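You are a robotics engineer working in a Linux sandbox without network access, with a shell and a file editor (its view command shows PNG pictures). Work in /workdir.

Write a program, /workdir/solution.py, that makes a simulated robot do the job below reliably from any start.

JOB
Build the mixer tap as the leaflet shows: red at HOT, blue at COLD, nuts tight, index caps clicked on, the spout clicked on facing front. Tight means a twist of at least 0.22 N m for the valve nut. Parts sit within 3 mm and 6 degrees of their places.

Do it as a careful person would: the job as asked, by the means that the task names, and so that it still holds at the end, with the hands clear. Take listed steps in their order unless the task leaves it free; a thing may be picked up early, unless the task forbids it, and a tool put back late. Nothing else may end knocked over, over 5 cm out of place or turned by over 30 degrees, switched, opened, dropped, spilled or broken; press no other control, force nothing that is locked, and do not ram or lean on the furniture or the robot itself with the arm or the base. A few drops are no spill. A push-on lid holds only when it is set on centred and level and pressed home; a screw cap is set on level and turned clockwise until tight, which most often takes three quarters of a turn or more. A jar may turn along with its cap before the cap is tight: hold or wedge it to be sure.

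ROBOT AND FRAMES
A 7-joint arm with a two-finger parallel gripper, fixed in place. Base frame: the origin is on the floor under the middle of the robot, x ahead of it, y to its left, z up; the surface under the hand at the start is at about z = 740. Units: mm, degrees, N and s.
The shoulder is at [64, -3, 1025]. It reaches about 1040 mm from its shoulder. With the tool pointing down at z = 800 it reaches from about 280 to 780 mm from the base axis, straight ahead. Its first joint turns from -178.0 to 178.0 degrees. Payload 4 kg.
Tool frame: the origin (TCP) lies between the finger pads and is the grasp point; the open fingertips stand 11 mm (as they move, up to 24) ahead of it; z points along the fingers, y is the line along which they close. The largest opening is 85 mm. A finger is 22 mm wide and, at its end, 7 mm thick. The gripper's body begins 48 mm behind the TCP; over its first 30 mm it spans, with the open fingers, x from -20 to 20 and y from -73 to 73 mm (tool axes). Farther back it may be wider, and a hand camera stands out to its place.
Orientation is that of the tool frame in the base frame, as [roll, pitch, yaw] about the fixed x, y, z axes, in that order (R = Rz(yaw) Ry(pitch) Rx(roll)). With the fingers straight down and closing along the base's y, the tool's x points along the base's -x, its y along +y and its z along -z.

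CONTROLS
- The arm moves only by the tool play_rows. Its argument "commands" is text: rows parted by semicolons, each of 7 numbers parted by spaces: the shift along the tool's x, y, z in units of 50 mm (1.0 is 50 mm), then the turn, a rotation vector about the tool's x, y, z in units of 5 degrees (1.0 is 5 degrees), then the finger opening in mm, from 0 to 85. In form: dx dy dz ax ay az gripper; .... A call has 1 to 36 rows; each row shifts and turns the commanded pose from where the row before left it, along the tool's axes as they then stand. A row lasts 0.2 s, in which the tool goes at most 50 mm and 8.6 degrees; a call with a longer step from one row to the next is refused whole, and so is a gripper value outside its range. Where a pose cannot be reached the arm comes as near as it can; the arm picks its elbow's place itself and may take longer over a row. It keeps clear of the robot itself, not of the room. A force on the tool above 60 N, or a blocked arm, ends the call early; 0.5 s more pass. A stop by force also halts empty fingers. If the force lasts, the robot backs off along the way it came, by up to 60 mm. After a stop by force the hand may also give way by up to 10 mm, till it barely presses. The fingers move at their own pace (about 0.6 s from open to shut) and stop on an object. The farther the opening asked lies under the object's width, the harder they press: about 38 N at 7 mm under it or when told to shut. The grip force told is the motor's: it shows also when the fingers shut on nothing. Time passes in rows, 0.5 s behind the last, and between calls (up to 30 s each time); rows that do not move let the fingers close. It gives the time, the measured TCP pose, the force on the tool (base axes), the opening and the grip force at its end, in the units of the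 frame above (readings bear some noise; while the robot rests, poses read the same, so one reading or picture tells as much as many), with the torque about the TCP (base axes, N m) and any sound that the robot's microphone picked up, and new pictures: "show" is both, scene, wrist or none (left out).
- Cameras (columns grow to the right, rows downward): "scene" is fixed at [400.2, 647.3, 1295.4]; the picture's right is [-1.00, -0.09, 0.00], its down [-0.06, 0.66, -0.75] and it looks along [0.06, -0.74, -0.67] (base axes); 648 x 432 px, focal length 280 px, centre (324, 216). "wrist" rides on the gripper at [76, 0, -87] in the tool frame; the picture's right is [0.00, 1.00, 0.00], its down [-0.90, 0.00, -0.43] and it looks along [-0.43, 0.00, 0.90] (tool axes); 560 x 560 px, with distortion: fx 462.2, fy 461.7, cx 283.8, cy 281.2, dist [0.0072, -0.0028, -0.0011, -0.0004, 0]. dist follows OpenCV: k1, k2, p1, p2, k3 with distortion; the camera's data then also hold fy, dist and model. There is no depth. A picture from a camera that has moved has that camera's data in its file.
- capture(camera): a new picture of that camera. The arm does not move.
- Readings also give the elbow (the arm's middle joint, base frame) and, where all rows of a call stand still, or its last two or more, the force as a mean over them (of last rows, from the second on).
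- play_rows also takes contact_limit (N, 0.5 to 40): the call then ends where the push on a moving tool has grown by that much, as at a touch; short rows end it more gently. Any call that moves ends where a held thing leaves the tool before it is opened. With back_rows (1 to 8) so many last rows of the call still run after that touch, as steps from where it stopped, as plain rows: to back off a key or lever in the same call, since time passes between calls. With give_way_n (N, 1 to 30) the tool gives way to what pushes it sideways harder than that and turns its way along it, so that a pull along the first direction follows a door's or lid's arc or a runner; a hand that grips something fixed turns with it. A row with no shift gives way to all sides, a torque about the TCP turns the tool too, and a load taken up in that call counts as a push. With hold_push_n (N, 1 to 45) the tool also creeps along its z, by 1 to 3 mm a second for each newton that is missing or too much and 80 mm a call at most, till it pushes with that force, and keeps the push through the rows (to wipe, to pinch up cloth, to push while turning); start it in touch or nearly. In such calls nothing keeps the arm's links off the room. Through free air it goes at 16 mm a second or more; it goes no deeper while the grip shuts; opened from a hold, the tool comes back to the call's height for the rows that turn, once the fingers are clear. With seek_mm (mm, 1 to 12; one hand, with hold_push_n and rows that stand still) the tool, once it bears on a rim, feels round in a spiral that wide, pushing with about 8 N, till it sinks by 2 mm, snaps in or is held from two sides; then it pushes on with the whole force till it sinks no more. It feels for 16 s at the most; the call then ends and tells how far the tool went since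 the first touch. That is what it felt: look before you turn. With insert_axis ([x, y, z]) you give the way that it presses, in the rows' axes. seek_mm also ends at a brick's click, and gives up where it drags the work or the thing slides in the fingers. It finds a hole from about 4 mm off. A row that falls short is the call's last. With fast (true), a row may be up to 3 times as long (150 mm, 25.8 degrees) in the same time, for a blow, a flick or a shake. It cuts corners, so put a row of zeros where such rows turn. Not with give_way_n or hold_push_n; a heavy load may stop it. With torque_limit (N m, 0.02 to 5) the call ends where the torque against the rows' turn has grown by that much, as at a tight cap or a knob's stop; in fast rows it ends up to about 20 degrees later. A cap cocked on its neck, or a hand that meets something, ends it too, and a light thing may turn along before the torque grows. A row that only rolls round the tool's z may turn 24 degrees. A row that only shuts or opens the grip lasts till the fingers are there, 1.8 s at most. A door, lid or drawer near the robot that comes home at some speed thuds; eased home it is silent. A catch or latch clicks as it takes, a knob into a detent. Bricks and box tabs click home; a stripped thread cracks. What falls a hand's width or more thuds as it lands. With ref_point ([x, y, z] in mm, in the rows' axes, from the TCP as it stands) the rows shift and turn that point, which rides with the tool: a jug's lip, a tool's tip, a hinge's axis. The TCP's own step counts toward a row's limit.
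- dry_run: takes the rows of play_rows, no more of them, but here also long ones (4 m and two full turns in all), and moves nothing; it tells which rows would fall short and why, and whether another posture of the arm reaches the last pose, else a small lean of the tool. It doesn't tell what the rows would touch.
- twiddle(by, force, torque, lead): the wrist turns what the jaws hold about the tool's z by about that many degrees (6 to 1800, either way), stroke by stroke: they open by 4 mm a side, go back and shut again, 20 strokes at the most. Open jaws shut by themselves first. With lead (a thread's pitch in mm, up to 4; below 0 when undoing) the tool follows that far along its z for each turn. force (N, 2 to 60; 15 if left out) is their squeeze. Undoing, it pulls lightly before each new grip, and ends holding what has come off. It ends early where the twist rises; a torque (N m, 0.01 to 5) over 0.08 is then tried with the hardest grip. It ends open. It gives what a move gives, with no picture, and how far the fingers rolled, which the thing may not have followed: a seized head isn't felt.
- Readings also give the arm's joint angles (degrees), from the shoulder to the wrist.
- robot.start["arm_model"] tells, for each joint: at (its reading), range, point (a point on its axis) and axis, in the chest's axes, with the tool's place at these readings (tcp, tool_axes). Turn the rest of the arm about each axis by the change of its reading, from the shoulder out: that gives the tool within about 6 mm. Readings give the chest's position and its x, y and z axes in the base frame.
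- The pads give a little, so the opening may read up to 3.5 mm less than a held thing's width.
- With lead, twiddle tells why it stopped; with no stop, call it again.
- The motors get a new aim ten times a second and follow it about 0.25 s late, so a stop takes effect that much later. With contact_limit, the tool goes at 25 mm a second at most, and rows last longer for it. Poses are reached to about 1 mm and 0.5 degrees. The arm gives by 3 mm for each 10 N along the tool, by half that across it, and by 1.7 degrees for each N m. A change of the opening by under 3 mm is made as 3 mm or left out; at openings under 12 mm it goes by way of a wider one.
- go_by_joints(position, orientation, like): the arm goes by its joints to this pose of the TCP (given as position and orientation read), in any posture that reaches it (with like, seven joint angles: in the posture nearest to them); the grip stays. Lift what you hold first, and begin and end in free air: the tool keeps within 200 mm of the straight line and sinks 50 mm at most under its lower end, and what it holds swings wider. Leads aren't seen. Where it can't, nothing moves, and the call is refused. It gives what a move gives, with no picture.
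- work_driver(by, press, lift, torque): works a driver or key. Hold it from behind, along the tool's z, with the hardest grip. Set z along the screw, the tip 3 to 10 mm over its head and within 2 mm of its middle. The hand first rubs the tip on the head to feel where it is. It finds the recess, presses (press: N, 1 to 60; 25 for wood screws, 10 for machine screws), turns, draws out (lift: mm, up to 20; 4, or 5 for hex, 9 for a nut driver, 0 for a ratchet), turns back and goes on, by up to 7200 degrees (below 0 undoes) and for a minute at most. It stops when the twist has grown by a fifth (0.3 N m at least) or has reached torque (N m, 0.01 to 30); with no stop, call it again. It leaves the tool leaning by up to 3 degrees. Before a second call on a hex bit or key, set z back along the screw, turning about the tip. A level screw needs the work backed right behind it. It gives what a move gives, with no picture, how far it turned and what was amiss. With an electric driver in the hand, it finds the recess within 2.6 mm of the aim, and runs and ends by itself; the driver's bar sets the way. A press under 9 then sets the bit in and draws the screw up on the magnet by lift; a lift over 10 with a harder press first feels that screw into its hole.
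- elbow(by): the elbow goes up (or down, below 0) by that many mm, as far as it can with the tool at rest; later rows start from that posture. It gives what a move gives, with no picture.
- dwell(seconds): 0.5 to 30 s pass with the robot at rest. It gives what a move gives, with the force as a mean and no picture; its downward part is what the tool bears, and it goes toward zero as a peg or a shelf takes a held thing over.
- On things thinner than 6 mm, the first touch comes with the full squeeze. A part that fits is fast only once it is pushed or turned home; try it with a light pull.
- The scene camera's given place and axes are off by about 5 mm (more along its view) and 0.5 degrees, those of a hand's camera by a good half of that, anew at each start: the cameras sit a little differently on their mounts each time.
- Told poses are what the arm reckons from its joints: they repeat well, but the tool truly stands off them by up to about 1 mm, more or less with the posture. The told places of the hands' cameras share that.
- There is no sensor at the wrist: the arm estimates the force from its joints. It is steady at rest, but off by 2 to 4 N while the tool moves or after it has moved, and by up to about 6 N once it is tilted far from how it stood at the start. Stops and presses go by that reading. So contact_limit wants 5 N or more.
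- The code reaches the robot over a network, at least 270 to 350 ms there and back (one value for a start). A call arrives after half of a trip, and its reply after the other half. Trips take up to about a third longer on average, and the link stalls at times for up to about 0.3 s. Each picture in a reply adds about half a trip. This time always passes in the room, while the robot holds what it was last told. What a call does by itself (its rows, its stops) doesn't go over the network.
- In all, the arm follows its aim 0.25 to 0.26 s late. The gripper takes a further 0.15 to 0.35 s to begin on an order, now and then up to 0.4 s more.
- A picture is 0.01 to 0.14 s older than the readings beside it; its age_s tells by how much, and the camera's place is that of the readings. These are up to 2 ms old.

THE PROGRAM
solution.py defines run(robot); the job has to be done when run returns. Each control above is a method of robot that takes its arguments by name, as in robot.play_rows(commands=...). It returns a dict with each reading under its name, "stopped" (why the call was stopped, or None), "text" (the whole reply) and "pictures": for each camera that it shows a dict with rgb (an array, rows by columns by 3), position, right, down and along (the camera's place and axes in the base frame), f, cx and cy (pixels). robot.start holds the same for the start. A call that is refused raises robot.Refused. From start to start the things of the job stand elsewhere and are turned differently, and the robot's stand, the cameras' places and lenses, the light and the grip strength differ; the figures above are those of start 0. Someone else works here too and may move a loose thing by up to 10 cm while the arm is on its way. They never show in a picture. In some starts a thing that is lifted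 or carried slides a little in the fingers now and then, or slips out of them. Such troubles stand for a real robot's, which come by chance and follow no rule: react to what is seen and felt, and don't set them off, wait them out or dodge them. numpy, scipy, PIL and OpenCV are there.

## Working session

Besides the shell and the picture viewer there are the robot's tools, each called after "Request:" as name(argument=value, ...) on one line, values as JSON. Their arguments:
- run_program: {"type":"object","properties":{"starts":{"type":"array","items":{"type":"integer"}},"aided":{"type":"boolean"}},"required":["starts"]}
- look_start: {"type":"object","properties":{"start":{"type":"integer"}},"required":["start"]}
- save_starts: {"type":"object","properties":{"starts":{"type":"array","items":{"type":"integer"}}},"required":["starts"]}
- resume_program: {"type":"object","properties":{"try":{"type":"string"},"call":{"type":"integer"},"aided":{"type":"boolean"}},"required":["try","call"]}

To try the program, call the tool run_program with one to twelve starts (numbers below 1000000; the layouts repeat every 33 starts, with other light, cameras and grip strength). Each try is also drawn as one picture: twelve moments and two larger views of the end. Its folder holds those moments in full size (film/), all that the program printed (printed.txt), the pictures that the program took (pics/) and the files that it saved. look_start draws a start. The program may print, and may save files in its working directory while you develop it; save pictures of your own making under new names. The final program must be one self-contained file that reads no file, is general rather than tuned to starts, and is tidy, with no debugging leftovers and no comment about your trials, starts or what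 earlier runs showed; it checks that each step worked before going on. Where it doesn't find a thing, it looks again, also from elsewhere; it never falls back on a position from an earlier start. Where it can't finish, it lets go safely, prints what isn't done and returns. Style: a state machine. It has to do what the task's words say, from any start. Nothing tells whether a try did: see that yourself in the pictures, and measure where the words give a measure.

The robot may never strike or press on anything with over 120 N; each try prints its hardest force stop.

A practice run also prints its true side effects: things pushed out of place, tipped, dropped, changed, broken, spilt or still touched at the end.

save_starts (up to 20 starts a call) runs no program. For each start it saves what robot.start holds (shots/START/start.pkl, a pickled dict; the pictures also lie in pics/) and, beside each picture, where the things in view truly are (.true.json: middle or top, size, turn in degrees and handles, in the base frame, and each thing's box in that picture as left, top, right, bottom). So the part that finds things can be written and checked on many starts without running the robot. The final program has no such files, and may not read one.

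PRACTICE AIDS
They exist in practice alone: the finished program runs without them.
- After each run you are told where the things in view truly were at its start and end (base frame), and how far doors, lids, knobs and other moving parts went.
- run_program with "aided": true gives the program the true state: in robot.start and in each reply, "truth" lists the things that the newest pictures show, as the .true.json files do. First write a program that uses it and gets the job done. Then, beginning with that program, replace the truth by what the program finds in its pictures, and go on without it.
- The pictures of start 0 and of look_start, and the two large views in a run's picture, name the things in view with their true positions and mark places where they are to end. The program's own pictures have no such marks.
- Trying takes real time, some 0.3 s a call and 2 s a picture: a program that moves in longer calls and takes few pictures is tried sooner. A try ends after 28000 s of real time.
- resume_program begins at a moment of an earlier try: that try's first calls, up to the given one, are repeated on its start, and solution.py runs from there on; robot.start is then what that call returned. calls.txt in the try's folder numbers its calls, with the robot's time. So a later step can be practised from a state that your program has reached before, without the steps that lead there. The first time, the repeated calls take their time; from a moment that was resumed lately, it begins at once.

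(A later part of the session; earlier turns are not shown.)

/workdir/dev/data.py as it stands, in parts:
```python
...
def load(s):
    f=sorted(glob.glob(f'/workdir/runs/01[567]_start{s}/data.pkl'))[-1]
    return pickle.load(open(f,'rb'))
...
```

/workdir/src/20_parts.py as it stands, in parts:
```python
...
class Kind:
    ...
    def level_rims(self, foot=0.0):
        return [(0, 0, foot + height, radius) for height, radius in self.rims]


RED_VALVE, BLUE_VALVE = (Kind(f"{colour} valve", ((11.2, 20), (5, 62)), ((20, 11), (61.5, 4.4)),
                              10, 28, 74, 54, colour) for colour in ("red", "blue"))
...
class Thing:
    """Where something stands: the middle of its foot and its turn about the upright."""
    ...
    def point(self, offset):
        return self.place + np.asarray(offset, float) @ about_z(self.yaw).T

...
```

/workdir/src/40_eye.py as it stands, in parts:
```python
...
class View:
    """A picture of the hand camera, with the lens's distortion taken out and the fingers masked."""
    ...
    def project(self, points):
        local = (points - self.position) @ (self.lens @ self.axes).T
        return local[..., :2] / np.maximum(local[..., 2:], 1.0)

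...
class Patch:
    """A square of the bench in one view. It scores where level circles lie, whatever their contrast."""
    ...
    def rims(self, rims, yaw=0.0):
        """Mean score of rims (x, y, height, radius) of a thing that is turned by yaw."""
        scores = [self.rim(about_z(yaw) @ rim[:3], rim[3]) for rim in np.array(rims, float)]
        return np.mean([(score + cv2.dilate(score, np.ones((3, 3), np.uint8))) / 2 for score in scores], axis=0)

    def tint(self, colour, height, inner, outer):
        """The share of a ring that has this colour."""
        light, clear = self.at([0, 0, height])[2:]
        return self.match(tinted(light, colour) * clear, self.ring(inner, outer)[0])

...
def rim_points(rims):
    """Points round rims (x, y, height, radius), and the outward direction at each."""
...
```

```bash
cd /workdir; sed -n '/^CALIBRATE/,$p' runs/019_start66/log.txt | cut -c1-230 | head -150
```

```text
CALIBRATE red valve hot
   tap [601.3, 73.9, 740.0] 0.0 [0.0, 0.0, 0.0, 0.0, 0.0, 0.0] [('spout', [726.3, -51.1], 1.0)]
   #24 go_b t46  aim [541.3, 73.9, 930.0] at [541.0, 74.1, 929.9] [-180.0, -40.0, 0.0] F [0.6, -0.1, -0.1] T [-0.29, 0.09, -0.13] g 85.1 q3 3 
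   #25 capture 10
   #26 go_b t51  aim [601.3, 73.9, 950.0] at [601.3, 73.9, 949.8] [-179.7, 0.0, 0.1] F [-0.5, -1.0, 1.1] T [0.04, 0.01, 0.02] g 85.1 q3 0 
   #27 capture 11
   #28 go_b t58  aim [601.3, 73.9, 950.0] at [601.2, 73.3, 949.7] [179.8, 0.1, 95.0] F [-0.9, -1.7, 0.5] T [0.12, -0.1, 0.05] g 85.1 q3 -0 
   #29 capture 12
   #30 go_b t60  aim [601.3, 163.9, 900.0] at [601.6, 164.1, 900.2] [180.0, 0.3, 89.9] F [-0.7, -1.5, 0.6] T [0.19, 0.0, 0.12] g 85.1 q3 0 
   #31 capture 13
   #32 go_b t70  aim [601.3, 73.9, 950.0] at [601.1, 74.3, 949.4] [-179.9, 0.1, -94.8] F [-0.8, 0.3, 0.4] T [-0.02, -0.08, 0.08] g 85.1 q3 2 
   #33 capture 14
   #34 go_b t72  aim [601.3, -16.1, 900.0] at [601.0, -16.4, 899.3] [179.8, 0.1, -90.0] F [0.9, -0.8, 0.9] T [0.1, 0.15, 0.05] g 85.1 q3 1 
   #35 capture 15
CHOOSE red valve hot
   tap [600.8, 71.0, 739.7] 0.06 [-0.7, -1.2, 2.0, 0.2, -0.5, 0.1] [('blue index cap', [534.6, -124.4], 1.48), ('red index cap', [592.8, 324.8], 1.26), ('bearing ring', [502.8, 372.8], 1.19), ('valve shroud', [703.1, -150.7], 1.09
APPROACH red valve hot part [458.8, 120.8, 740.0] yaw 0 lean 0 head 17
   #36 play t82  aim [601.3, -16.1, 900.0] at [601.1, -16.0, 899.7] [179.9, 0.0, -90.1] F [0.8, -0.5, 0.9] T [0.08, 0.13, 0.05] g 30.4 q3 1 
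   #37 go_b t88  aim [458.8, 120.8, 867.4] at [458.5, 121.0, 866.8] [179.9, -0.2, 16.7] F [-0.6, -1.4, 1.0] T [0.13, 0.0, 0.0] g 30.4 q3 -0 
   #38 capture 16
GRASP red valve hot part [459.2, 120.7, 740.0] yaw 0 lean 0 head 17
   #39 play t91 {'contact_limit': 14.0} aim [459.2, 120.7, 837.4] at [458.8, 120.7, 837.6] [179.9, -0.1, 16.6] F [-0.6, -1.1, 1.0] T [0.13, 0.07, 0.05] g 30.4 q3 -0 
   #40 play t93 {'contact_limit': 14.0} aim [459.2, 120.7, 792.4] at [459.1, 121.1, 792.2] [179.9, -0.2, 16.6] F [-1.0, -1.5, 0.9] T [0.19, -0.04, 0.0] g 30.4 q3 -0 
   #41 play t95  aim [459.2, 120.7, 792.4] at [459.2, 121.1, 792.4] [179.9, -0.2, 16.6] F [-0.8, -1.7, 0.9] T [0.19, -0.04, 0.0] g 9.9 q3 -0 
   #42 play t96  aim [459.2, 120.7, 792.4] at [459.2, 121.1, 792.4] [179.9, -0.2, 16.6] F [-0.8, -1.6, 1.0] T [0.2, -0.05, 0.0] g 9.9 q3 -0 
   #43 play t98  aim [459.2, 120.7, 837.4] at [459.1, 120.9, 837.4] [179.9, -0.2, 16.6] F [1.1, -1.5, 0.1] T [0.2, 0.18, 0.04] g 9.9 q3 -0 
CARRY red valve hot
   #44 play t100  aim [459.2, 120.7, 837.4] at [459.0, 120.9, 837.2] [179.9, -0.2, 16.6] F [1.0, -1.6, 0.0] T [0.22, 0.18, 0.03] g 9.9 q3 -0 
      TRUE red valve [457.0, 120.0, 816.0] yaw -128.0 tilt 0 [785.0, 847.0]
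   #45 capture 17
   INHAND carry red valve [-2.0, -0.2, 0.2] tilt 0 gap 9.9
   #46 play t102  aim [459.2, 120.7, 870.0] at [459.0, 120.8, 870.2] [179.9, -0.1, 16.6] F [0.4, -1.6, 0.2] T [0.21, 0.08, 0.04] g 9.9 q3 -0 
   #47 go_b t104  aim [601.0, 161.1, 881.8] at [601.2, 160.9, 881.6] [179.9, -0.2, 16.6] F [-0.7, 0.0, 0.1] T [-0.14, -0.11, 0.12] g 9.9 q3 0 
FIT red valve hot
   #48 play t105  aim [601.0, 161.1, 881.8] at [601.0, 161.0, 881.8] [179.9, -0.2, 16.6] F [-0.8, -0.1, 0.1] T [-0.1, -0.11, 0.11] g 9.9 q3 0 
      TRUE red valve [599.0, 160.0, 860.0] yaw -128.0 tilt 0 [829.0, 891.0]
   #49 capture 18
   INHAND fit red valve [-2.1, -0.3, -0.4] tilt 0 gap 9.9
   #50 play t111 {'contact_limit': 10.0} aim [601.0, 161.1, 836.1] at [601.4, 161.0, 846.4] [179.9, -0.2, 16.6] F [0.0, -1.7, 0.0] T [0.14, 0.07, 0.15] g 9.9 q3 0 stopped in row 23: TOUCH
RELEASE red valve hot
   #51 play t112  aim [601.0, 161.1, 846.4] at [601.5, 161.0, 846.4] [179.9, -0.2, 16.6] F [0.0, -1.6, 0.2] T [0.13, 0.07, 0.15] g 9.9 q3 0 
   #52 play t114  aim [601.0, 161.1, 846.4] at [601.5, 161.0, 846.4] [179.9, -0.2, 16.6] F [0.1, -1.5, -0.1] T [0.14, 0.07, 0.16] g 30.0 q3 0 
   #53 play t117  aim [601.0, 161.1, 921.4] at [600.9, 161.0, 921.4] [179.9, -0.2, 16.6] F [0.0, -1.0, 0.5] T [0.04, 0.04, 0.07] g 30.0 q3 0 
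CHECK red valve hot
      TRUE red valve [599.0, 160.0, 825.0] yaw -128.0 tilt 0 [794.0, 856.0]
   #54 capture 19
   HEIGHT red valve 9.6
ADVANCE red valve hot
CHOOSE blue valve cold
APPROACH blue valve cold part [471.7, -57.3, 740.0] yaw 0 lean 0 head -8
   #55 play t118  aim [601.0, 161.1, 921.4] at [600.9, 161.0, 921.3] [179.9, -0.2, 16.6] F [0.0, -0.9, 0.4] T [0.03, 0.05, 0.07] g 30.0 q3 0 
   #56 go_b t121  aim [471.7, -57.3, 867.4] at [471.9, -57.5, 867.3] [-179.8, -0.1, -7.7] F [-0.8, -0.3, 0.7] T [0.05, -0.05, -0.04] g 30.0 q3 1 
   #57 capture 20
GRASP blue valve cold part [472.2, -57.3, 740.0] yaw 0 lean 0 head -8
   #58 play t124 {'contact_limit': 14.0} aim [472.2, -57.3, 837.4] at [471.6, -57.6, 837.7] [-179.8, 0.0, -7.6] F [0.2, -1.6, 2.0] T [0.2, 0.09, 0.03] g 30.0 q3 1 
   #59 play t127 {'contact_limit': 14.0} aim [472.2, -57.3, 792.4] at [471.9, -57.4, 792.5] [-179.8, 0.0, -8.1] F [0.6, -1.5, 1.7] T [0.32, 0.12, 0.1] g 30.0 q3 1 
   #60 play t129  aim [472.2, -57.3, 792.4] at [471.9, -57.5, 792.5] [-179.8, 0.0, -8.1] F [0.5, -1.9, 1.8] T [0.33, 0.11, 0.09] g 9.9 q3 1 
   #61 play t130  aim [472.2, -57.3, 792.4] at [471.9, -57.5, 792.5] [-179.8, 0.0, -8.1] F [0.6, -1.7, 1.7] T [0.32, 0.14, 0.1] g 9.9 q3 1 
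   #62 play t132  aim [472.2, -57.3, 837.4] at [471.9, -57.3, 837.5] [-179.8, 0.0, -8.1] F [0.2, -1.4, 0.2] T [0.16, 0.15, -0.06] g 9.9 q3 1 
CARRY blue valve cold
   #63 play t133  aim [472.2, -57.3, 837.4] at [471.8, -57.3, 837.3] [-179.8, 0.0, -8.1] F [0.2, -1.4, 0.2] T [0.16, 0.15, -0.06] g 9.9 q3 1 
      TRUE blue valve [471.0, -57.0, 816.0] yaw -66.0 tilt 0 [785.0, 847.0]
   #64 capture 21
   INHAND carry blue valve [-1.1, 0.0, 0.2] tilt 0 gap 9.9
   #65 play t135  aim [472.2, -57.3, 870.0] at [472.2, -57.2, 870.3] [-179.8, 0.0, -8.1] F [1.1, -1.3, -0.5] T [0.21, 0.1, -0.03] g 9.9 q3 1 
   #66 go_b t137  aim [600.6, -19.0, 881.9] at [600.7, -18.6, 881.2] [180.0, 0.2, -2.3] F [-0.3, -0.5, 0.5] T [0.06, 0.01, 0.09] g 9.9 q3 0 
FIT blue valve cold
   #67 play t138  aim [600.6, -19.0, 881.9] at [600.6, -19.0, 881.6] [180.0, 0.1, -2.3] F [0.0, -0.3, 0.5] T [0.05, 0.06, 0.05] g 9.9 q3 0 
      TRUE blue valve [600.0, -19.0, 860.0] yaw -60.0 tilt 0 [829.0, 891.0]
   #68 capture 22
   INHAND fit blue valve [-0.8, -0.0, -0.1] tilt 0 gap 9.9
   #69 play t144 {'contact_limit': 10.0} aim [600.6, -19.0, 836.2] at [601.0, -19.6, 846.5] [180.0, 0.1, -2.3] F [0.9, -0.5, 1.3] T [-0.04, 0.17, -0.01] g 9.9 q3 0 stopped in row 22: TOUCH
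RELEASE blue valve cold
   #70 play t145  aim [600.6, -19.0, 846.5] at [601.0, -19.6, 846.5] [180.0, 0.1, -2.3] F [1.0, -0.4, 1.3] T [-0.03, 0.16, -0.01] g 9.9 q3 0 
   #71 play t147  aim [600.6, -19.0, 846.5] at [601.0, -19.6, 846.5] [-180.0, 0.1, -1.8] F [1.1, -0.6, 0.9] T [-0.01, 0.17, 0.01] g 30.0 q3 0 
   #72 play t150  aim [600.6, -19.0, 921.5] at [600.5, -19.1, 921.5] [-180.0, 0.1, -1.8] F [0.6, -0.4, 1.4] T [0.04, 0.17, -0.06] g 30.0 q3 0 
CHECK blue valve cold
      TRUE blue valve [600.0, -20.0, 825.0] yaw -60.0 tilt 0 [794.0, 856.0]
   #73 capture 23
   HEIGHT blue valve 6.9
ADVANCE blue valve cold
CHOOSE valve nut hot
APPROACH valve nut hot part [625.4, -182.6, 740.0] yaw 0 lean 0 head -18
   #74 play t152  aim [600.6, -19.0, 921.5] at [600.5, -19.1, 921.5] [-180.0, 0.1, -1.8] F [0.6, -0.4, 1.4] T [0.04, 0.18, -0.05] g 54.7 q3 0 
   #75 go_b t154  aim [625.4, -182.6, 840.3] at [626.0, -181.7, 840.7] [179.9, 0.1, -17.8] F [1.6, -0.6, 1.6] T [0.04, 0.3, 0.05] g 54.7 q3 1 
   #76 capture 24
GRASP valve nut hot part [625.6, -182.6, 740.0] yaw 0 lean 0 head -18
   #77 play t158 {'contact_limit': 14.0} aim [625.6, -182.6, 810.3] at [625.9, -183.1, 810.7] [179.9, 0.1, -17.8] F [-0.3, -1.9, 1.3] T [0.24, -0.01, -0.03] g 54.7 q3 1 
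   #78 play t161 {'contact_limit': 14.0} aim [625.6, -182.6, 765.3] at [625.8, -183.0, 765.3] [179.9, 0.1, -17.8] F [-0.2, -0.3, 0.0] T [0.11, -0.02, 0.04] g 54.7 q3 1 
   #79 play t163  aim [625.6, -182.6, 765.3] at [625.8, -182.9, 765.3] [179.9, 0.1, -17.8] F [-0.1, -0.3, 0.0] T [0.12, 0.01, 0.05] g 0.0 q3 1 
SETBACK valve nut hot the fingers closed to 0 mm, not on it
WITHDRAW valve nut hot
   #80 play t165  aim [625.6, -182.6, 765.3] at [625.8, -182.9, 765.3] [179.9, 0.1, -17.8] F [-0.3, -0.3, 0.1] T [0.11, -0.01, 0.05] g 54.0 q3 1 
   #81 play t167  aim [625.6, -182.6, 815.3] at [626.3, -182.8, 816.1] [179.9, 0.1, -17.8] F [-1.0, -0.6, 0.6] T [0.11, 0.0, -0.02] g 54.0 q3 1 
SEARCH valve nut hot
   #82 play t169  aim [625.6, -182.6, 815.3] at [626.2, -182.8, 815.9] [179.9, 0.1, -17.8] F [-1.0, -0.7, 0.8] T [0.12, 0.01, -0.03] g 85.1 q3 1 
   #83 play t170  aim [625.6, -182.6, 840.0] at [625.9, -182.3, 840.6] [179.9, 0.1, -17.8] F [0.2, -1.4, -0.3] T [0.24, 0.02, -0.03] g 85.1 q3 1 
   #84 go_b t174  aim [551.8, -158.8, 999.3] at [552.2, -158.9, 999.9] [179.9, -35.4, -17.9] F [-1.1, -0.2, 1.0] T [-0.22, 0.01, -0.01] g 85.1 q3 0 
      TRUE valve nut [544.0, -187.0, 748.0] yaw -114.0 tilt 0 [740.0, 756.0]
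   #85 capture 25
CHOOSE valve nut hot
APPROACH valve nut hot part [706.9, 218.0, 740.0] yaw 0 lean 0 head 25
   #86 play t177  aim [551.8, -158.8, 999.3] at [552.2, -159.0, 999.8] [179.8, -35.3, -17.9] F [-1.2, -0.1, 1.0] T [-0.21, 0.0, -0.01] g 54.0 q3 0 
   #87 go_b t181  aim [706.9, 218.0, 915.0] at [707.0, 217.8, 915.2] [179.9, -0.1, 24.8] F [0.0, -0.8, 1.9] T [0.01, 0.09, 0.04] g 54.0 q3 -1 
   #88 play t186 {'contact_limit': 14.0} aim [706.9, 218.0, 840.3] at [706.6, 218.2, 841.2] [180.0, -0.1, 24.8] F [-0.5, -1.2, 0.5] T [0.22, -0.01, 0.03] g 54.0 q3 -1 
   #89 capture 26
GRASP valve nut hot part [707.1, 217.5, 740.0] yaw 0 lean 0 head 25
   #90 play t188 {'contact_limit': 14.0} aim [707.1, 217.5, 810.4] at [706.8, 217.5, 810.5] [180.0, 0.0, 25.3] F [-1.8, -1.3, 1.1] T [0.22, -0.16, 0.07] g 54.0 q3 -1 
   #91 play t191 {'contact_limit': 14.0} aim [707.1, 217.5, 765.4] at [706.6, 217.8, 765.7] [180.0, 0.0, 25.3] F [-0.5, -1.8, 0.7] T [0.35, -0.02, 0.07] g 54.0 q3 -1 
   #92 play t194  aim [707.1, 217.5, 765.4] at [706.7, 217.8, 766.2] [179.9, 0.0, 25.3] F [-0.3, -1.6, 0.7] T [0.29, 0.0, 0.06] g 39.5 q3 -1 
   #93 play t195  aim [707.1, 217.5, 765.4] at [706.7, 217.8, 766.2] [179.9, 0.0, 25.3] F [-0.5, -1.6, 0.8] T [0.28, 0.0, 0.06] g 39.5 q3 -1 
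   #94 play t197  aim [707.1, 217.5, 810.4] at [706.9, 217.3, 811.3] [179.9, 0.0, 25.3] F [0.3, -1.2, -0.1] T [0.14, 0.08, -0.03] g 39.5 q3 -1 
CARRY valve nut hot
   #95 play t198  aim [707.1, 217.5, 810.4] at [706.8, 217.3, 810.9] [180.0, 0.0, 25.3] F [0.3, -1.2, 0.1] T [0.13, 0.08, -0.03] g 39.5 q3 -1 
      TRUE valve nut [706.0, 217.0, 793.0] yaw -81.0 tilt 0 [785.0, 801.0]
   #96 capture 27
   INHAND carry valve nut [-1.1, 0.1, 0.3] tilt 0 gap 39.5
   #97 play t201  aim [707.1, 217.5, 915.0] at [706.3, 217.6, 915.1] [179.9, 0.0, 25.3] F [0.3, -1.4, 0.2] T [0.17, 0.16, 0.02] g 39.5 q3 -1 
   #98 go_b t204  aim [600.5, 160.9, 915.0] at [600.8, 160.6, 915.2] [-179.9, -0.1, 16.7] F [-0.2, -0.9, -0.5] T [0.13, 0.1, 0.07] g 39.5 q3 -0 
   #99 play t206 {'contact_limit': 14.0} aim [600.5, 160.9, 897.6] at [600.3, 160.8, 897.9] [-179.9, -0.1, 16.7] F [0.0, -1.0, 1.1] T [0.03, 0.1, -0.02] g 39.5 q3 -0 
FIT valve nut hot
   #100 play t207  aim [600.5, 160.9, 897.6] at [600.2, 160.8, 897.7] [-179.9, -0.1, 16.7] F [-0.2, -1.0, 1.1] T [0.02, 0.08, -0.01] g 39.5 q3 -0 
      TRUE valve nut [599.0, 160.0, 879.0] yaw -89.0 tilt 0 [871.0, 888.0]
   #101 capture 28
   INHAND fit valve nut [-1.7, -0.5, -0.5] tilt 0 gap 39.5
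   #102 play t216 {'contact_limit': 10.0} aim [600.5, 160.9, 825.9] at [601.1, 160.4, 834.4] [-179.9, -0.1, 16.7] F [0.1, -1.8, 2.3] T [0.18, 0.03, -0.06] g 39.5 q3 -0 stopped in row 36: TOUCH
RELEASE valve nut hot
   #103 play t217  aim [600.5, 160.9, 834.4] at [601.1, 160.4, 834.4] [-179.9, -0.1, 16.7] F [-0.1, -1.5, 2.2] T [0.17, 0.04, -0.06] g 39.5 q3 -0 
   #104 play t219  aim [600.5, 160.9, 834.4] at [600.7, 160.5, 834.1] [-179.9, -0.1, 16.6] F [0.4, -1.1, 1.4] T [0.12, 0.14, 0.04] g 54.3 q3 -0 
   #105 play t221  aim [600.5, 160.9, 909.4] at [600.6, 160.8, 909.6] [-179.9, -0.2, 16.7] F [-0.3, -1.2, 0.7] T [0.16, 0.06, 0.09] g 54.3 q3 -1 
CHECK valve nut hot
      TRUE valve nut [600.0, 160.0, 816.0] yaw -89.0 tilt 0 [808.0, 824.0]
   #106 capture 29
   HEIGHT valve nut -1.1
TIGHTEN valve nut hot
   #107 go_b t228  aim [600.7, 161.0, 893.1] at [600.9, 160.7, 892.9] [179.9, 0.1, 106.7] F [0.6, -0.4, 0.9] T [0.1, 0.17, 0.09] g 54.3 q3 -2 
   #108 play t231 {'contact_limit': 14.0} aim [600.7, 161.0, 833.1] at [600.7, 160.8, 833.3] [179.9, 0.1, 106.7] F [0.9, -1.4, 0.3] T [0.19, 0.16, 0.05] g 54.3 q3 -2 
   #109 play t233  aim [600.7, 161.0, 833.1] at [600.0, 160.6, 833.5] [-179.9, 0.1, 106.7] F [-1.8, -1.8, 0.9] T [0.24, 0.11, 0.03] g 39.5 q3 -2 
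   #110 play t236 {'torque_limit': 0.35} aim [600.7, 161.0, 832.3] at [600.3, 159.7, 832.8] [-179.9, -0.1, -73.7] F [-2.7, -3.8, 4.3] T [0.2, -0.03, 0.09] g 39.5 q3 56 
   #111 play t238  aim [600.7, 161.0, 832.3] at [600.3, 159.7, 832.8] [-179.8, -0.1, -73.8] F [-0.7, -1.1, 2.6] T [0.07, 0.04, 0.03] g 52.4 q3 56 
   #112 play t241  aim [600.7, 161.0, 832.3] at [600.9, 160.4, 831.9] [179.8, 0.0, 106.5] F [0.1, -0.8, 0.3] T [0.13, 0.16, 0.07] g 52.1 q3 -54 
   #113 play t243  aim [600.7, 161.0, 832.3] at [600.0, 160.6, 831.9] [-179.8, 0.0, 106.3] F [-2.5, -1.2, 0.9] T [0.15, 0.16, 0.03] g 39.5 q3 -54 
   #114 play t246 {'torque_limit': 0.35} aim [600.7, 161.0, 831.6] at [600.3, 159.8, 831.3] [-179.9, -0.2, -73.7] F [-2.2, -3.2, 1.1] T [0.13, -0.09, 0.03] g 39.5 q3 40 
   #115 play t248  aim [600.7, 161.0, 831.6] at [600.6, 161.0, 830.6] [-179.8, -0.2, -73.3] F [-1.1, -0.6, 1.2] T [0.12, -0.1, -0.01] g 52.1 q3 40 
   #116 play t251  aim [600.7, 161.0, 831.6] at [600.5, 160.6, 830.8] [-179.8, 0.0, 106.7] F [0.1, -1.5, 2.1] T [0.15, 0.1, -0.01] g 52.4 q3 -55 
   #117 play t253  aim [600.7, 161.0, 831.6] at [600.1, 160.7, 831.2] [-179.7, 0.1, 106.6] F [-2.6, -2.1, 2.9] T [0.19, 0.16, 0.04] g 39.5 q3 -55 
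   #118 play t257 {'torque_limit': 0.35} aim [600.7, 161.0, 830.8] at [600.3, 159.6, 830.6] [-179.8, -0.1, -74.0] F [-3.5, -3.4, 2.1] T [0.38, -0.04, 0.11] g 39.5 q3 36 
   #119 play t258  aim [600.7, 161.0, 830.8] at [601.1, 160.9, 829.5] [-179.9, 0.0, -73.5] F [-0.3, -1.6, 0.7] T [0.29, 0.02, 0.07] g 52.4 q3 35 
   #120 play t262  aim [600.7, 161.0, 830.8] at [601.1, 160.6, 829.5] [179.9, 0.0, 106.5] F [-0.9, -1.4, 1.0] T [0.14, -0.08, 0.03] g 52.1 q3 -60 
   #121 play t263  aim [600.7, 161.0, 830.8] at [599.8, 160.6, 829.9] [-179.9, 0.0, 106.4] F [-3.8, -2.3, 1.6] T [0.18, -0.09, 0.03] g 39.5 q3 -60 
```

```bash
cd /workdir; sed -n '/#122 /,$p' runs/019_start66/log.txt | cut -c1-250 | head -34; cat > dev/shots.py <<'EOF'
import sys,glob,pickle,time
exec(''.join(open(f).read() for f in sorted(glob.glob('/workdir/src/[1-5]*.py'))))
def shots(run):
    S=pickle.load(open(glob.glob(f'/workdir/runs/{run}*/shots.pkl')[0],'rb'))
    for x in S: x['pic']['rgb']=cv2.imdecode(x['pic']['rgb'],1)
    return S
def mk(x): return View(x['pic'],x['pose'],x['gap'],x['mount'])
def sheet(ims,name,cols=4,size=None):
    ims=[cv2.resize(i,(size,size),interpolation=cv2.INTER_AREA) if size else i for i in ims]
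    while len(ims)%cols: ims.append(ims[0]*0)
    cv2.imwrite(f'/workdir/view/{name}.png',np.vstack([np.hstack(ims[k:k+cols]) for k in range(0,len(ims),cols)])[...,::-1])
if __name__=='__main__':
    S=shots(sys.argv[1]); sheet([S[int(i)]['pic']['rgb'] for i in sys.argv[2:]],'s',min(4,len(sys.argv)-2),420 if len(sys.argv)>5 else None)
EOF
python dev/shots.py 019_start66 16 17 18 19 23 27 28 29
```

```text
   #122 play t267 {'torque_limit': 0.35} aim [600.7, 161.0, 830.1] at [600.3, 159.6, 829.3] [-179.8, 0.0, -74.1] F [-4.4, -2.3, 3.2] T [0.12, -0.03, 0.09] g 39.5 q3 41 
   #123 play t268  aim [600.7, 161.0, 830.1] at [600.7, 160.6, 828.1] [-179.8, 0.0, -73.6] F [-0.7, -0.1, 1.5] T [-0.06, -0.03, 0.06] g 52.4 q3 40 
   #124 play t272  aim [600.7, 161.0, 830.1] at [600.5, 160.5, 828.2] [180.0, 0.1, 106.6] F [0.7, -1.4, 1.3] T [0.2, 0.2, 0.02] g 52.1 q3 -55 
   #125 play t274  aim [600.7, 161.0, 830.1] at [600.0, 160.6, 828.0] [-179.8, 0.1, 106.6] F [-1.7, -2.1, 2.7] T [0.13, 0.58, -0.07] g 39.5 q3 -54 
   #126 play t279 {'torque_limit': 0.35} aim [600.7, 161.0, 829.3] at [600.4, 159.6, 827.3] [-179.9, 0.0, -73.6] F [-2.0, -5.4, 1.4] T [0.26, -0.16, 0.03] g 39.5 q3 37 
   #127 play t280  aim [600.7, 161.0, 829.3] at [600.6, 161.0, 827.2] [-180.0, -0.1, -73.7] F [0.4, -1.4, 1.5] T [0.16, 0.16, 0.06] g 52.1 q3 37 
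   #128 play t283  aim [600.7, 161.0, 829.3] at [601.1, 160.3, 827.3] [179.9, 0.2, 106.6] F [-0.8, -2.1, 1.9] T [0.19, 0.05, 0.0] g 52.1 q3 -56 
   #129 play t286  aim [600.7, 161.0, 829.3] at [600.1, 160.3, 827.3] [-179.9, 0.2, 106.6] F [-3.6, -4.0, 3.4] T [0.09, 0.29, 0.01] g 39.5 q3 -56 
   #130 play t289 {'torque_limit': 0.35} aim [600.7, 161.0, 828.6] at [600.2, 160.2, 826.5] [-179.9, 0.1, -73.6] F [-4.8, -4.6, 0.4] T [0.34, 0.11, 0.03] g 39.5 q3 32 
   #131 play t291  aim [600.7, 161.0, 828.6] at [600.3, 160.3, 826.6] [-179.9, 0.0, -73.7] F [-0.1, -1.2, 0.8] T [0.18, 0.09, 0.03] g 52.1 q3 32 
   #132 play t294  aim [600.7, 161.0, 828.6] at [601.4, 161.2, 826.2] [179.8, 0.1, 106.9] F [0.2, -1.2, 2.0] T [0.19, 0.13, -0.03] g 52.1 q3 -53 
   #133 play t296  aim [600.7, 161.0, 828.6] at [599.9, 160.8, 826.4] [-179.9, 0.1, 106.8] F [-1.8, -1.1, 2.8] T [-0.05, 0.49, -0.07] g 39.5 q3 -53 
   #134 play t297 {'torque_limit': 0.35} aim [600.7, 161.0, 828.1] at [600.2, 161.6, 825.8] [-179.7, -0.4, 89.3] F [0.0, 1.5, 1.6] T [-0.05, 0.16, 0.06] g 39.5 q3 -41 stopped in row 3: the torque grew by the amount asked; the commanded pose is now th
   #135 play t299  aim [600.2, 161.6, 825.8] at [600.1, 160.6, 826.0] [-179.7, -0.5, 89.3] F [-0.4, 0.2, 2.1] T [-0.1, 0.03, 0.09] g 52.4 q3 -41 
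REFUSED play_rows row 1 steps farther than a row can; nothing moved
SETBACK valve nut hot row 1 steps farther than a row can; nothing moved
WITHDRAW valve nut hot
   #136 play t300  aim [600.7, 161.0, 828.5] at [600.1, 160.6, 826.1] [-179.7, -0.5, 89.3] F [-0.3, 0.2, 2.0] T [-0.09, 0.04, 0.08] g 55.1 q3 -41 
   #137 play t302  aim [600.7, 161.0, 878.5] at [600.5, 160.6, 875.9] [-179.8, -0.5, 89.3] F [-1.3, -2.0, 1.2] T [0.16, -0.2, 0.08] g 55.1 q3 -42 
SEARCH valve nut hot
   #138 play t304  aim [600.7, 161.0, 878.5] at [600.4, 160.6, 875.7] [-179.7, -0.5, 89.3] F [-1.3, -2.2, 1.2] T [0.19, -0.2, 0.07] g 85.1 q3 -42 
   #139 go_b t308  aim [526.4, 138.9, 999.3] at [526.5, 139.2, 999.7] [-179.7, -35.3, 16.3] F [-0.4, -0.7, 1.8] T [-0.15, 0.15, -0.02] g 85.1 q3 -4 
      TRUE valve nut [600.0, 160.0, 811.0] yaw -106.0 tilt 0 [803.0, 819.0]
   #140 capture 30
   #141 play t310  aim [526.4, 138.9, 999.3] at [526.6, 139.3, 999.4] [-179.8, -35.3, 16.4] F [-0.3, -0.7, 1.8] T [-0.15, 0.17, -0.02] g 85.1 q3 -4 
   #142 play t311  aim [526.4, 138.9, 999.3] at [526.6, 139.3, 999.3] [-179.8, -35.3, 16.4] F [-0.5, -0.7, 1.8] T [-0.15, 0.15, -0.02] g 85.1 q3 -4 
   #143 go_b t314  aim [415.7, 366.4, 1078.5] at [416.3, 366.6, 1078.8] [180.0, -25.4, 45.8] F [0.4, -1.8, 0.9] T [0.03, 0.17, 0.06] g 85.1 q3 1 
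   #144 capture 31
   #145 go_b t316  aim [409.2, 156.1, 1078.5] at [408.7, 156.0, 1078.4] [179.8, -25.5, 24.1] F [0.0, -1.2, 1.6] T [-0.15, 0.14, 0.08] g 85.1 q3 -1 
   #146 capture 32
   #147 go_b t319  aim [407.0, -46.9, 1078.5] at [407.0, -47.5, 1079.0] [-179.9, -25.6, -7.8] F [-0.4, 0.6, 1.5] T [-0.23, 0.17, -0.06] g 85.1 q3 0 
   #148 capture 33
   #149 go_b t322  aim [412.8, -252.9, 1078.5] at [413.2, -253.3, 1078.8] [-179.8, -25.6, -35.7] F [-0.3, 0.7, 0.4] T [-0.37, 0.02, -0.05] g 85.1 q3 7 
   #150 capture 34
```

View /workdir/view/s.png

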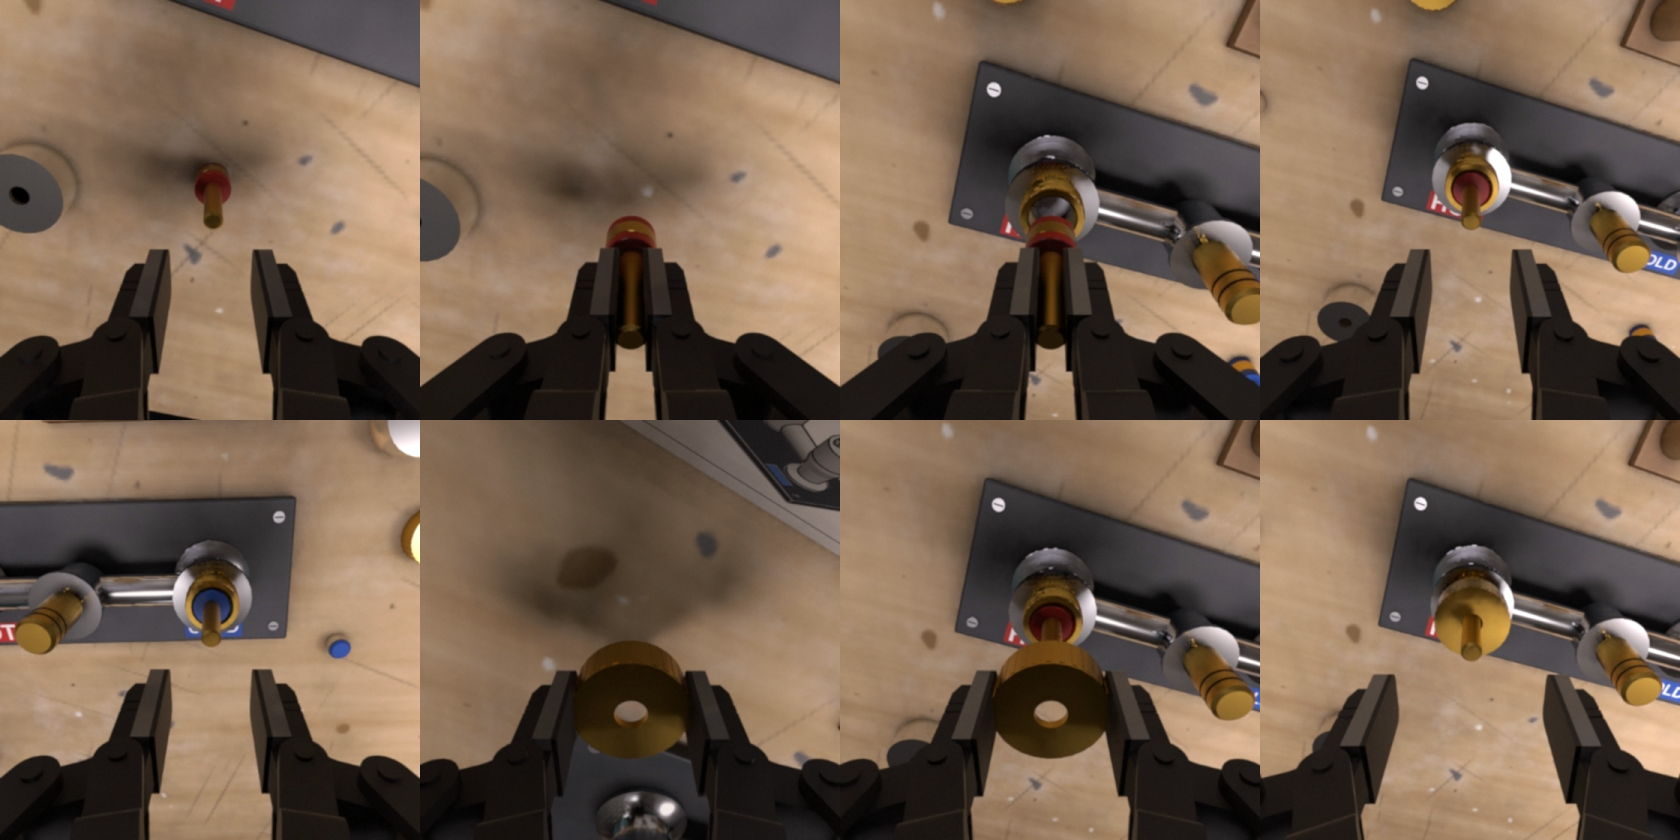

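```bash
cd /workdir; cat > /tmp/a.py <<'EOF'
exec(open('dev/shots.py').read().split("if __name__")[0])
np.set_printoptions(precision=2,suppress=True,linewidth=200)
S=shots('019_start66')
for i,kind,y in ((19,RED_VALVE,90),(23,BLUE_VALVE,-90)):
    x=S[i]; v=mk(x); tap=Thing(*x['tap']); pl=tap.point([0,y,0]); P=Patch(v,pl,34)
    feet=np.arange(47,82,1.5)
    print(feet); 
    for r in kind.level_rims(): print(np.array([P.rims([(0,0,f+r[2],r[3])])[34,34] for f in feet]))
    print(np.array([P.tint(kind.colour,f+20,6.5,9.5)[34,34] for f in feet]))
    im=x['pic']['rgb'].copy(); im=cv2.resize(im,None,fx=4,fy=4,interpolation=cv2.INTER_CUBIC)
    for u in v.project(pl+rim_points(kind.level_rims(54))[0]): cv2.circle(im,tuple((u*4+1.5).astype(int)),1,(0,255,0),-1)
    c=(v.project(pl+[0,0,80])*4).astype(int); globals()['im%d'%i]=im[c[1]-280:c[1]+280,c[0]-280:c[0]+280]
sheet([im19,im23],'s',2)
EOF
python /tmp/a.py
```

```text
[47.  48.5 50.  51.5 53.  54.5 56.  57.5 59.  60.5 62.  63.5 65.  66.5 68.  69.5 71.  72.5 74.  75.5 77.  78.5 80.  81.5]
[ 0.26  0.29  0.3   0.31  0.32  0.33  0.37  0.38  0.38  0.34  0.26  0.19  0.14  0.12  0.1   0.09  0.08  0.04  0.01  0.    0.01  0.   -0.   -0.01]
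[ 0.07  0.09  0.16  0.26  0.35  0.39  0.39  0.33  0.22  0.1   0.02 -0.03 -0.05 -0.06 -0.03  0.01  0.03  0.03  0.03  0.04  0.06  0.05  0.05  0.06]
[0.72 0.75 0.78 0.78 0.78 0.78 0.78 0.77 0.76 0.73 0.7  0.65 0.59 0.53 0.47 0.42 0.37 0.32 0.29 0.27 0.27 0.25 0.24 0.23]
[47.  48.5 50.  51.5 53.  54.5 56.  57.5 59.  60.5 62.  63.5 65.  66.5 68.  69.5 71.  72.5 74.  75.5 77.  78.5 80.  81.5]
[ 0.33  0.36  0.41  0.44  0.46  0.48  0.49  0.48  0.43  0.37  0.29  0.22  0.18  0.18  0.18  0.17  0.14  0.1   0.05  0.01 -0.01 -0.02 -0.02 -0.01]
[ 0.1   0.14  0.25  0.38  0.44  0.43  0.37  0.24  0.11  0.01 -0.05 -0.09 -0.1  -0.04  0.04  0.09  0.1   0.09  0.03 -0.01 -0.05 -0.08 -0.06 -0.  ]
[0.68 0.72 0.74 0.74 0.74 0.74 0.74 0.74 0.72 0.67 0.62 0.56 0.5  0.44 0.38 0.34 0.28 0.26 0.25 0.25 0.24 0.24 0.25 0.23]
```

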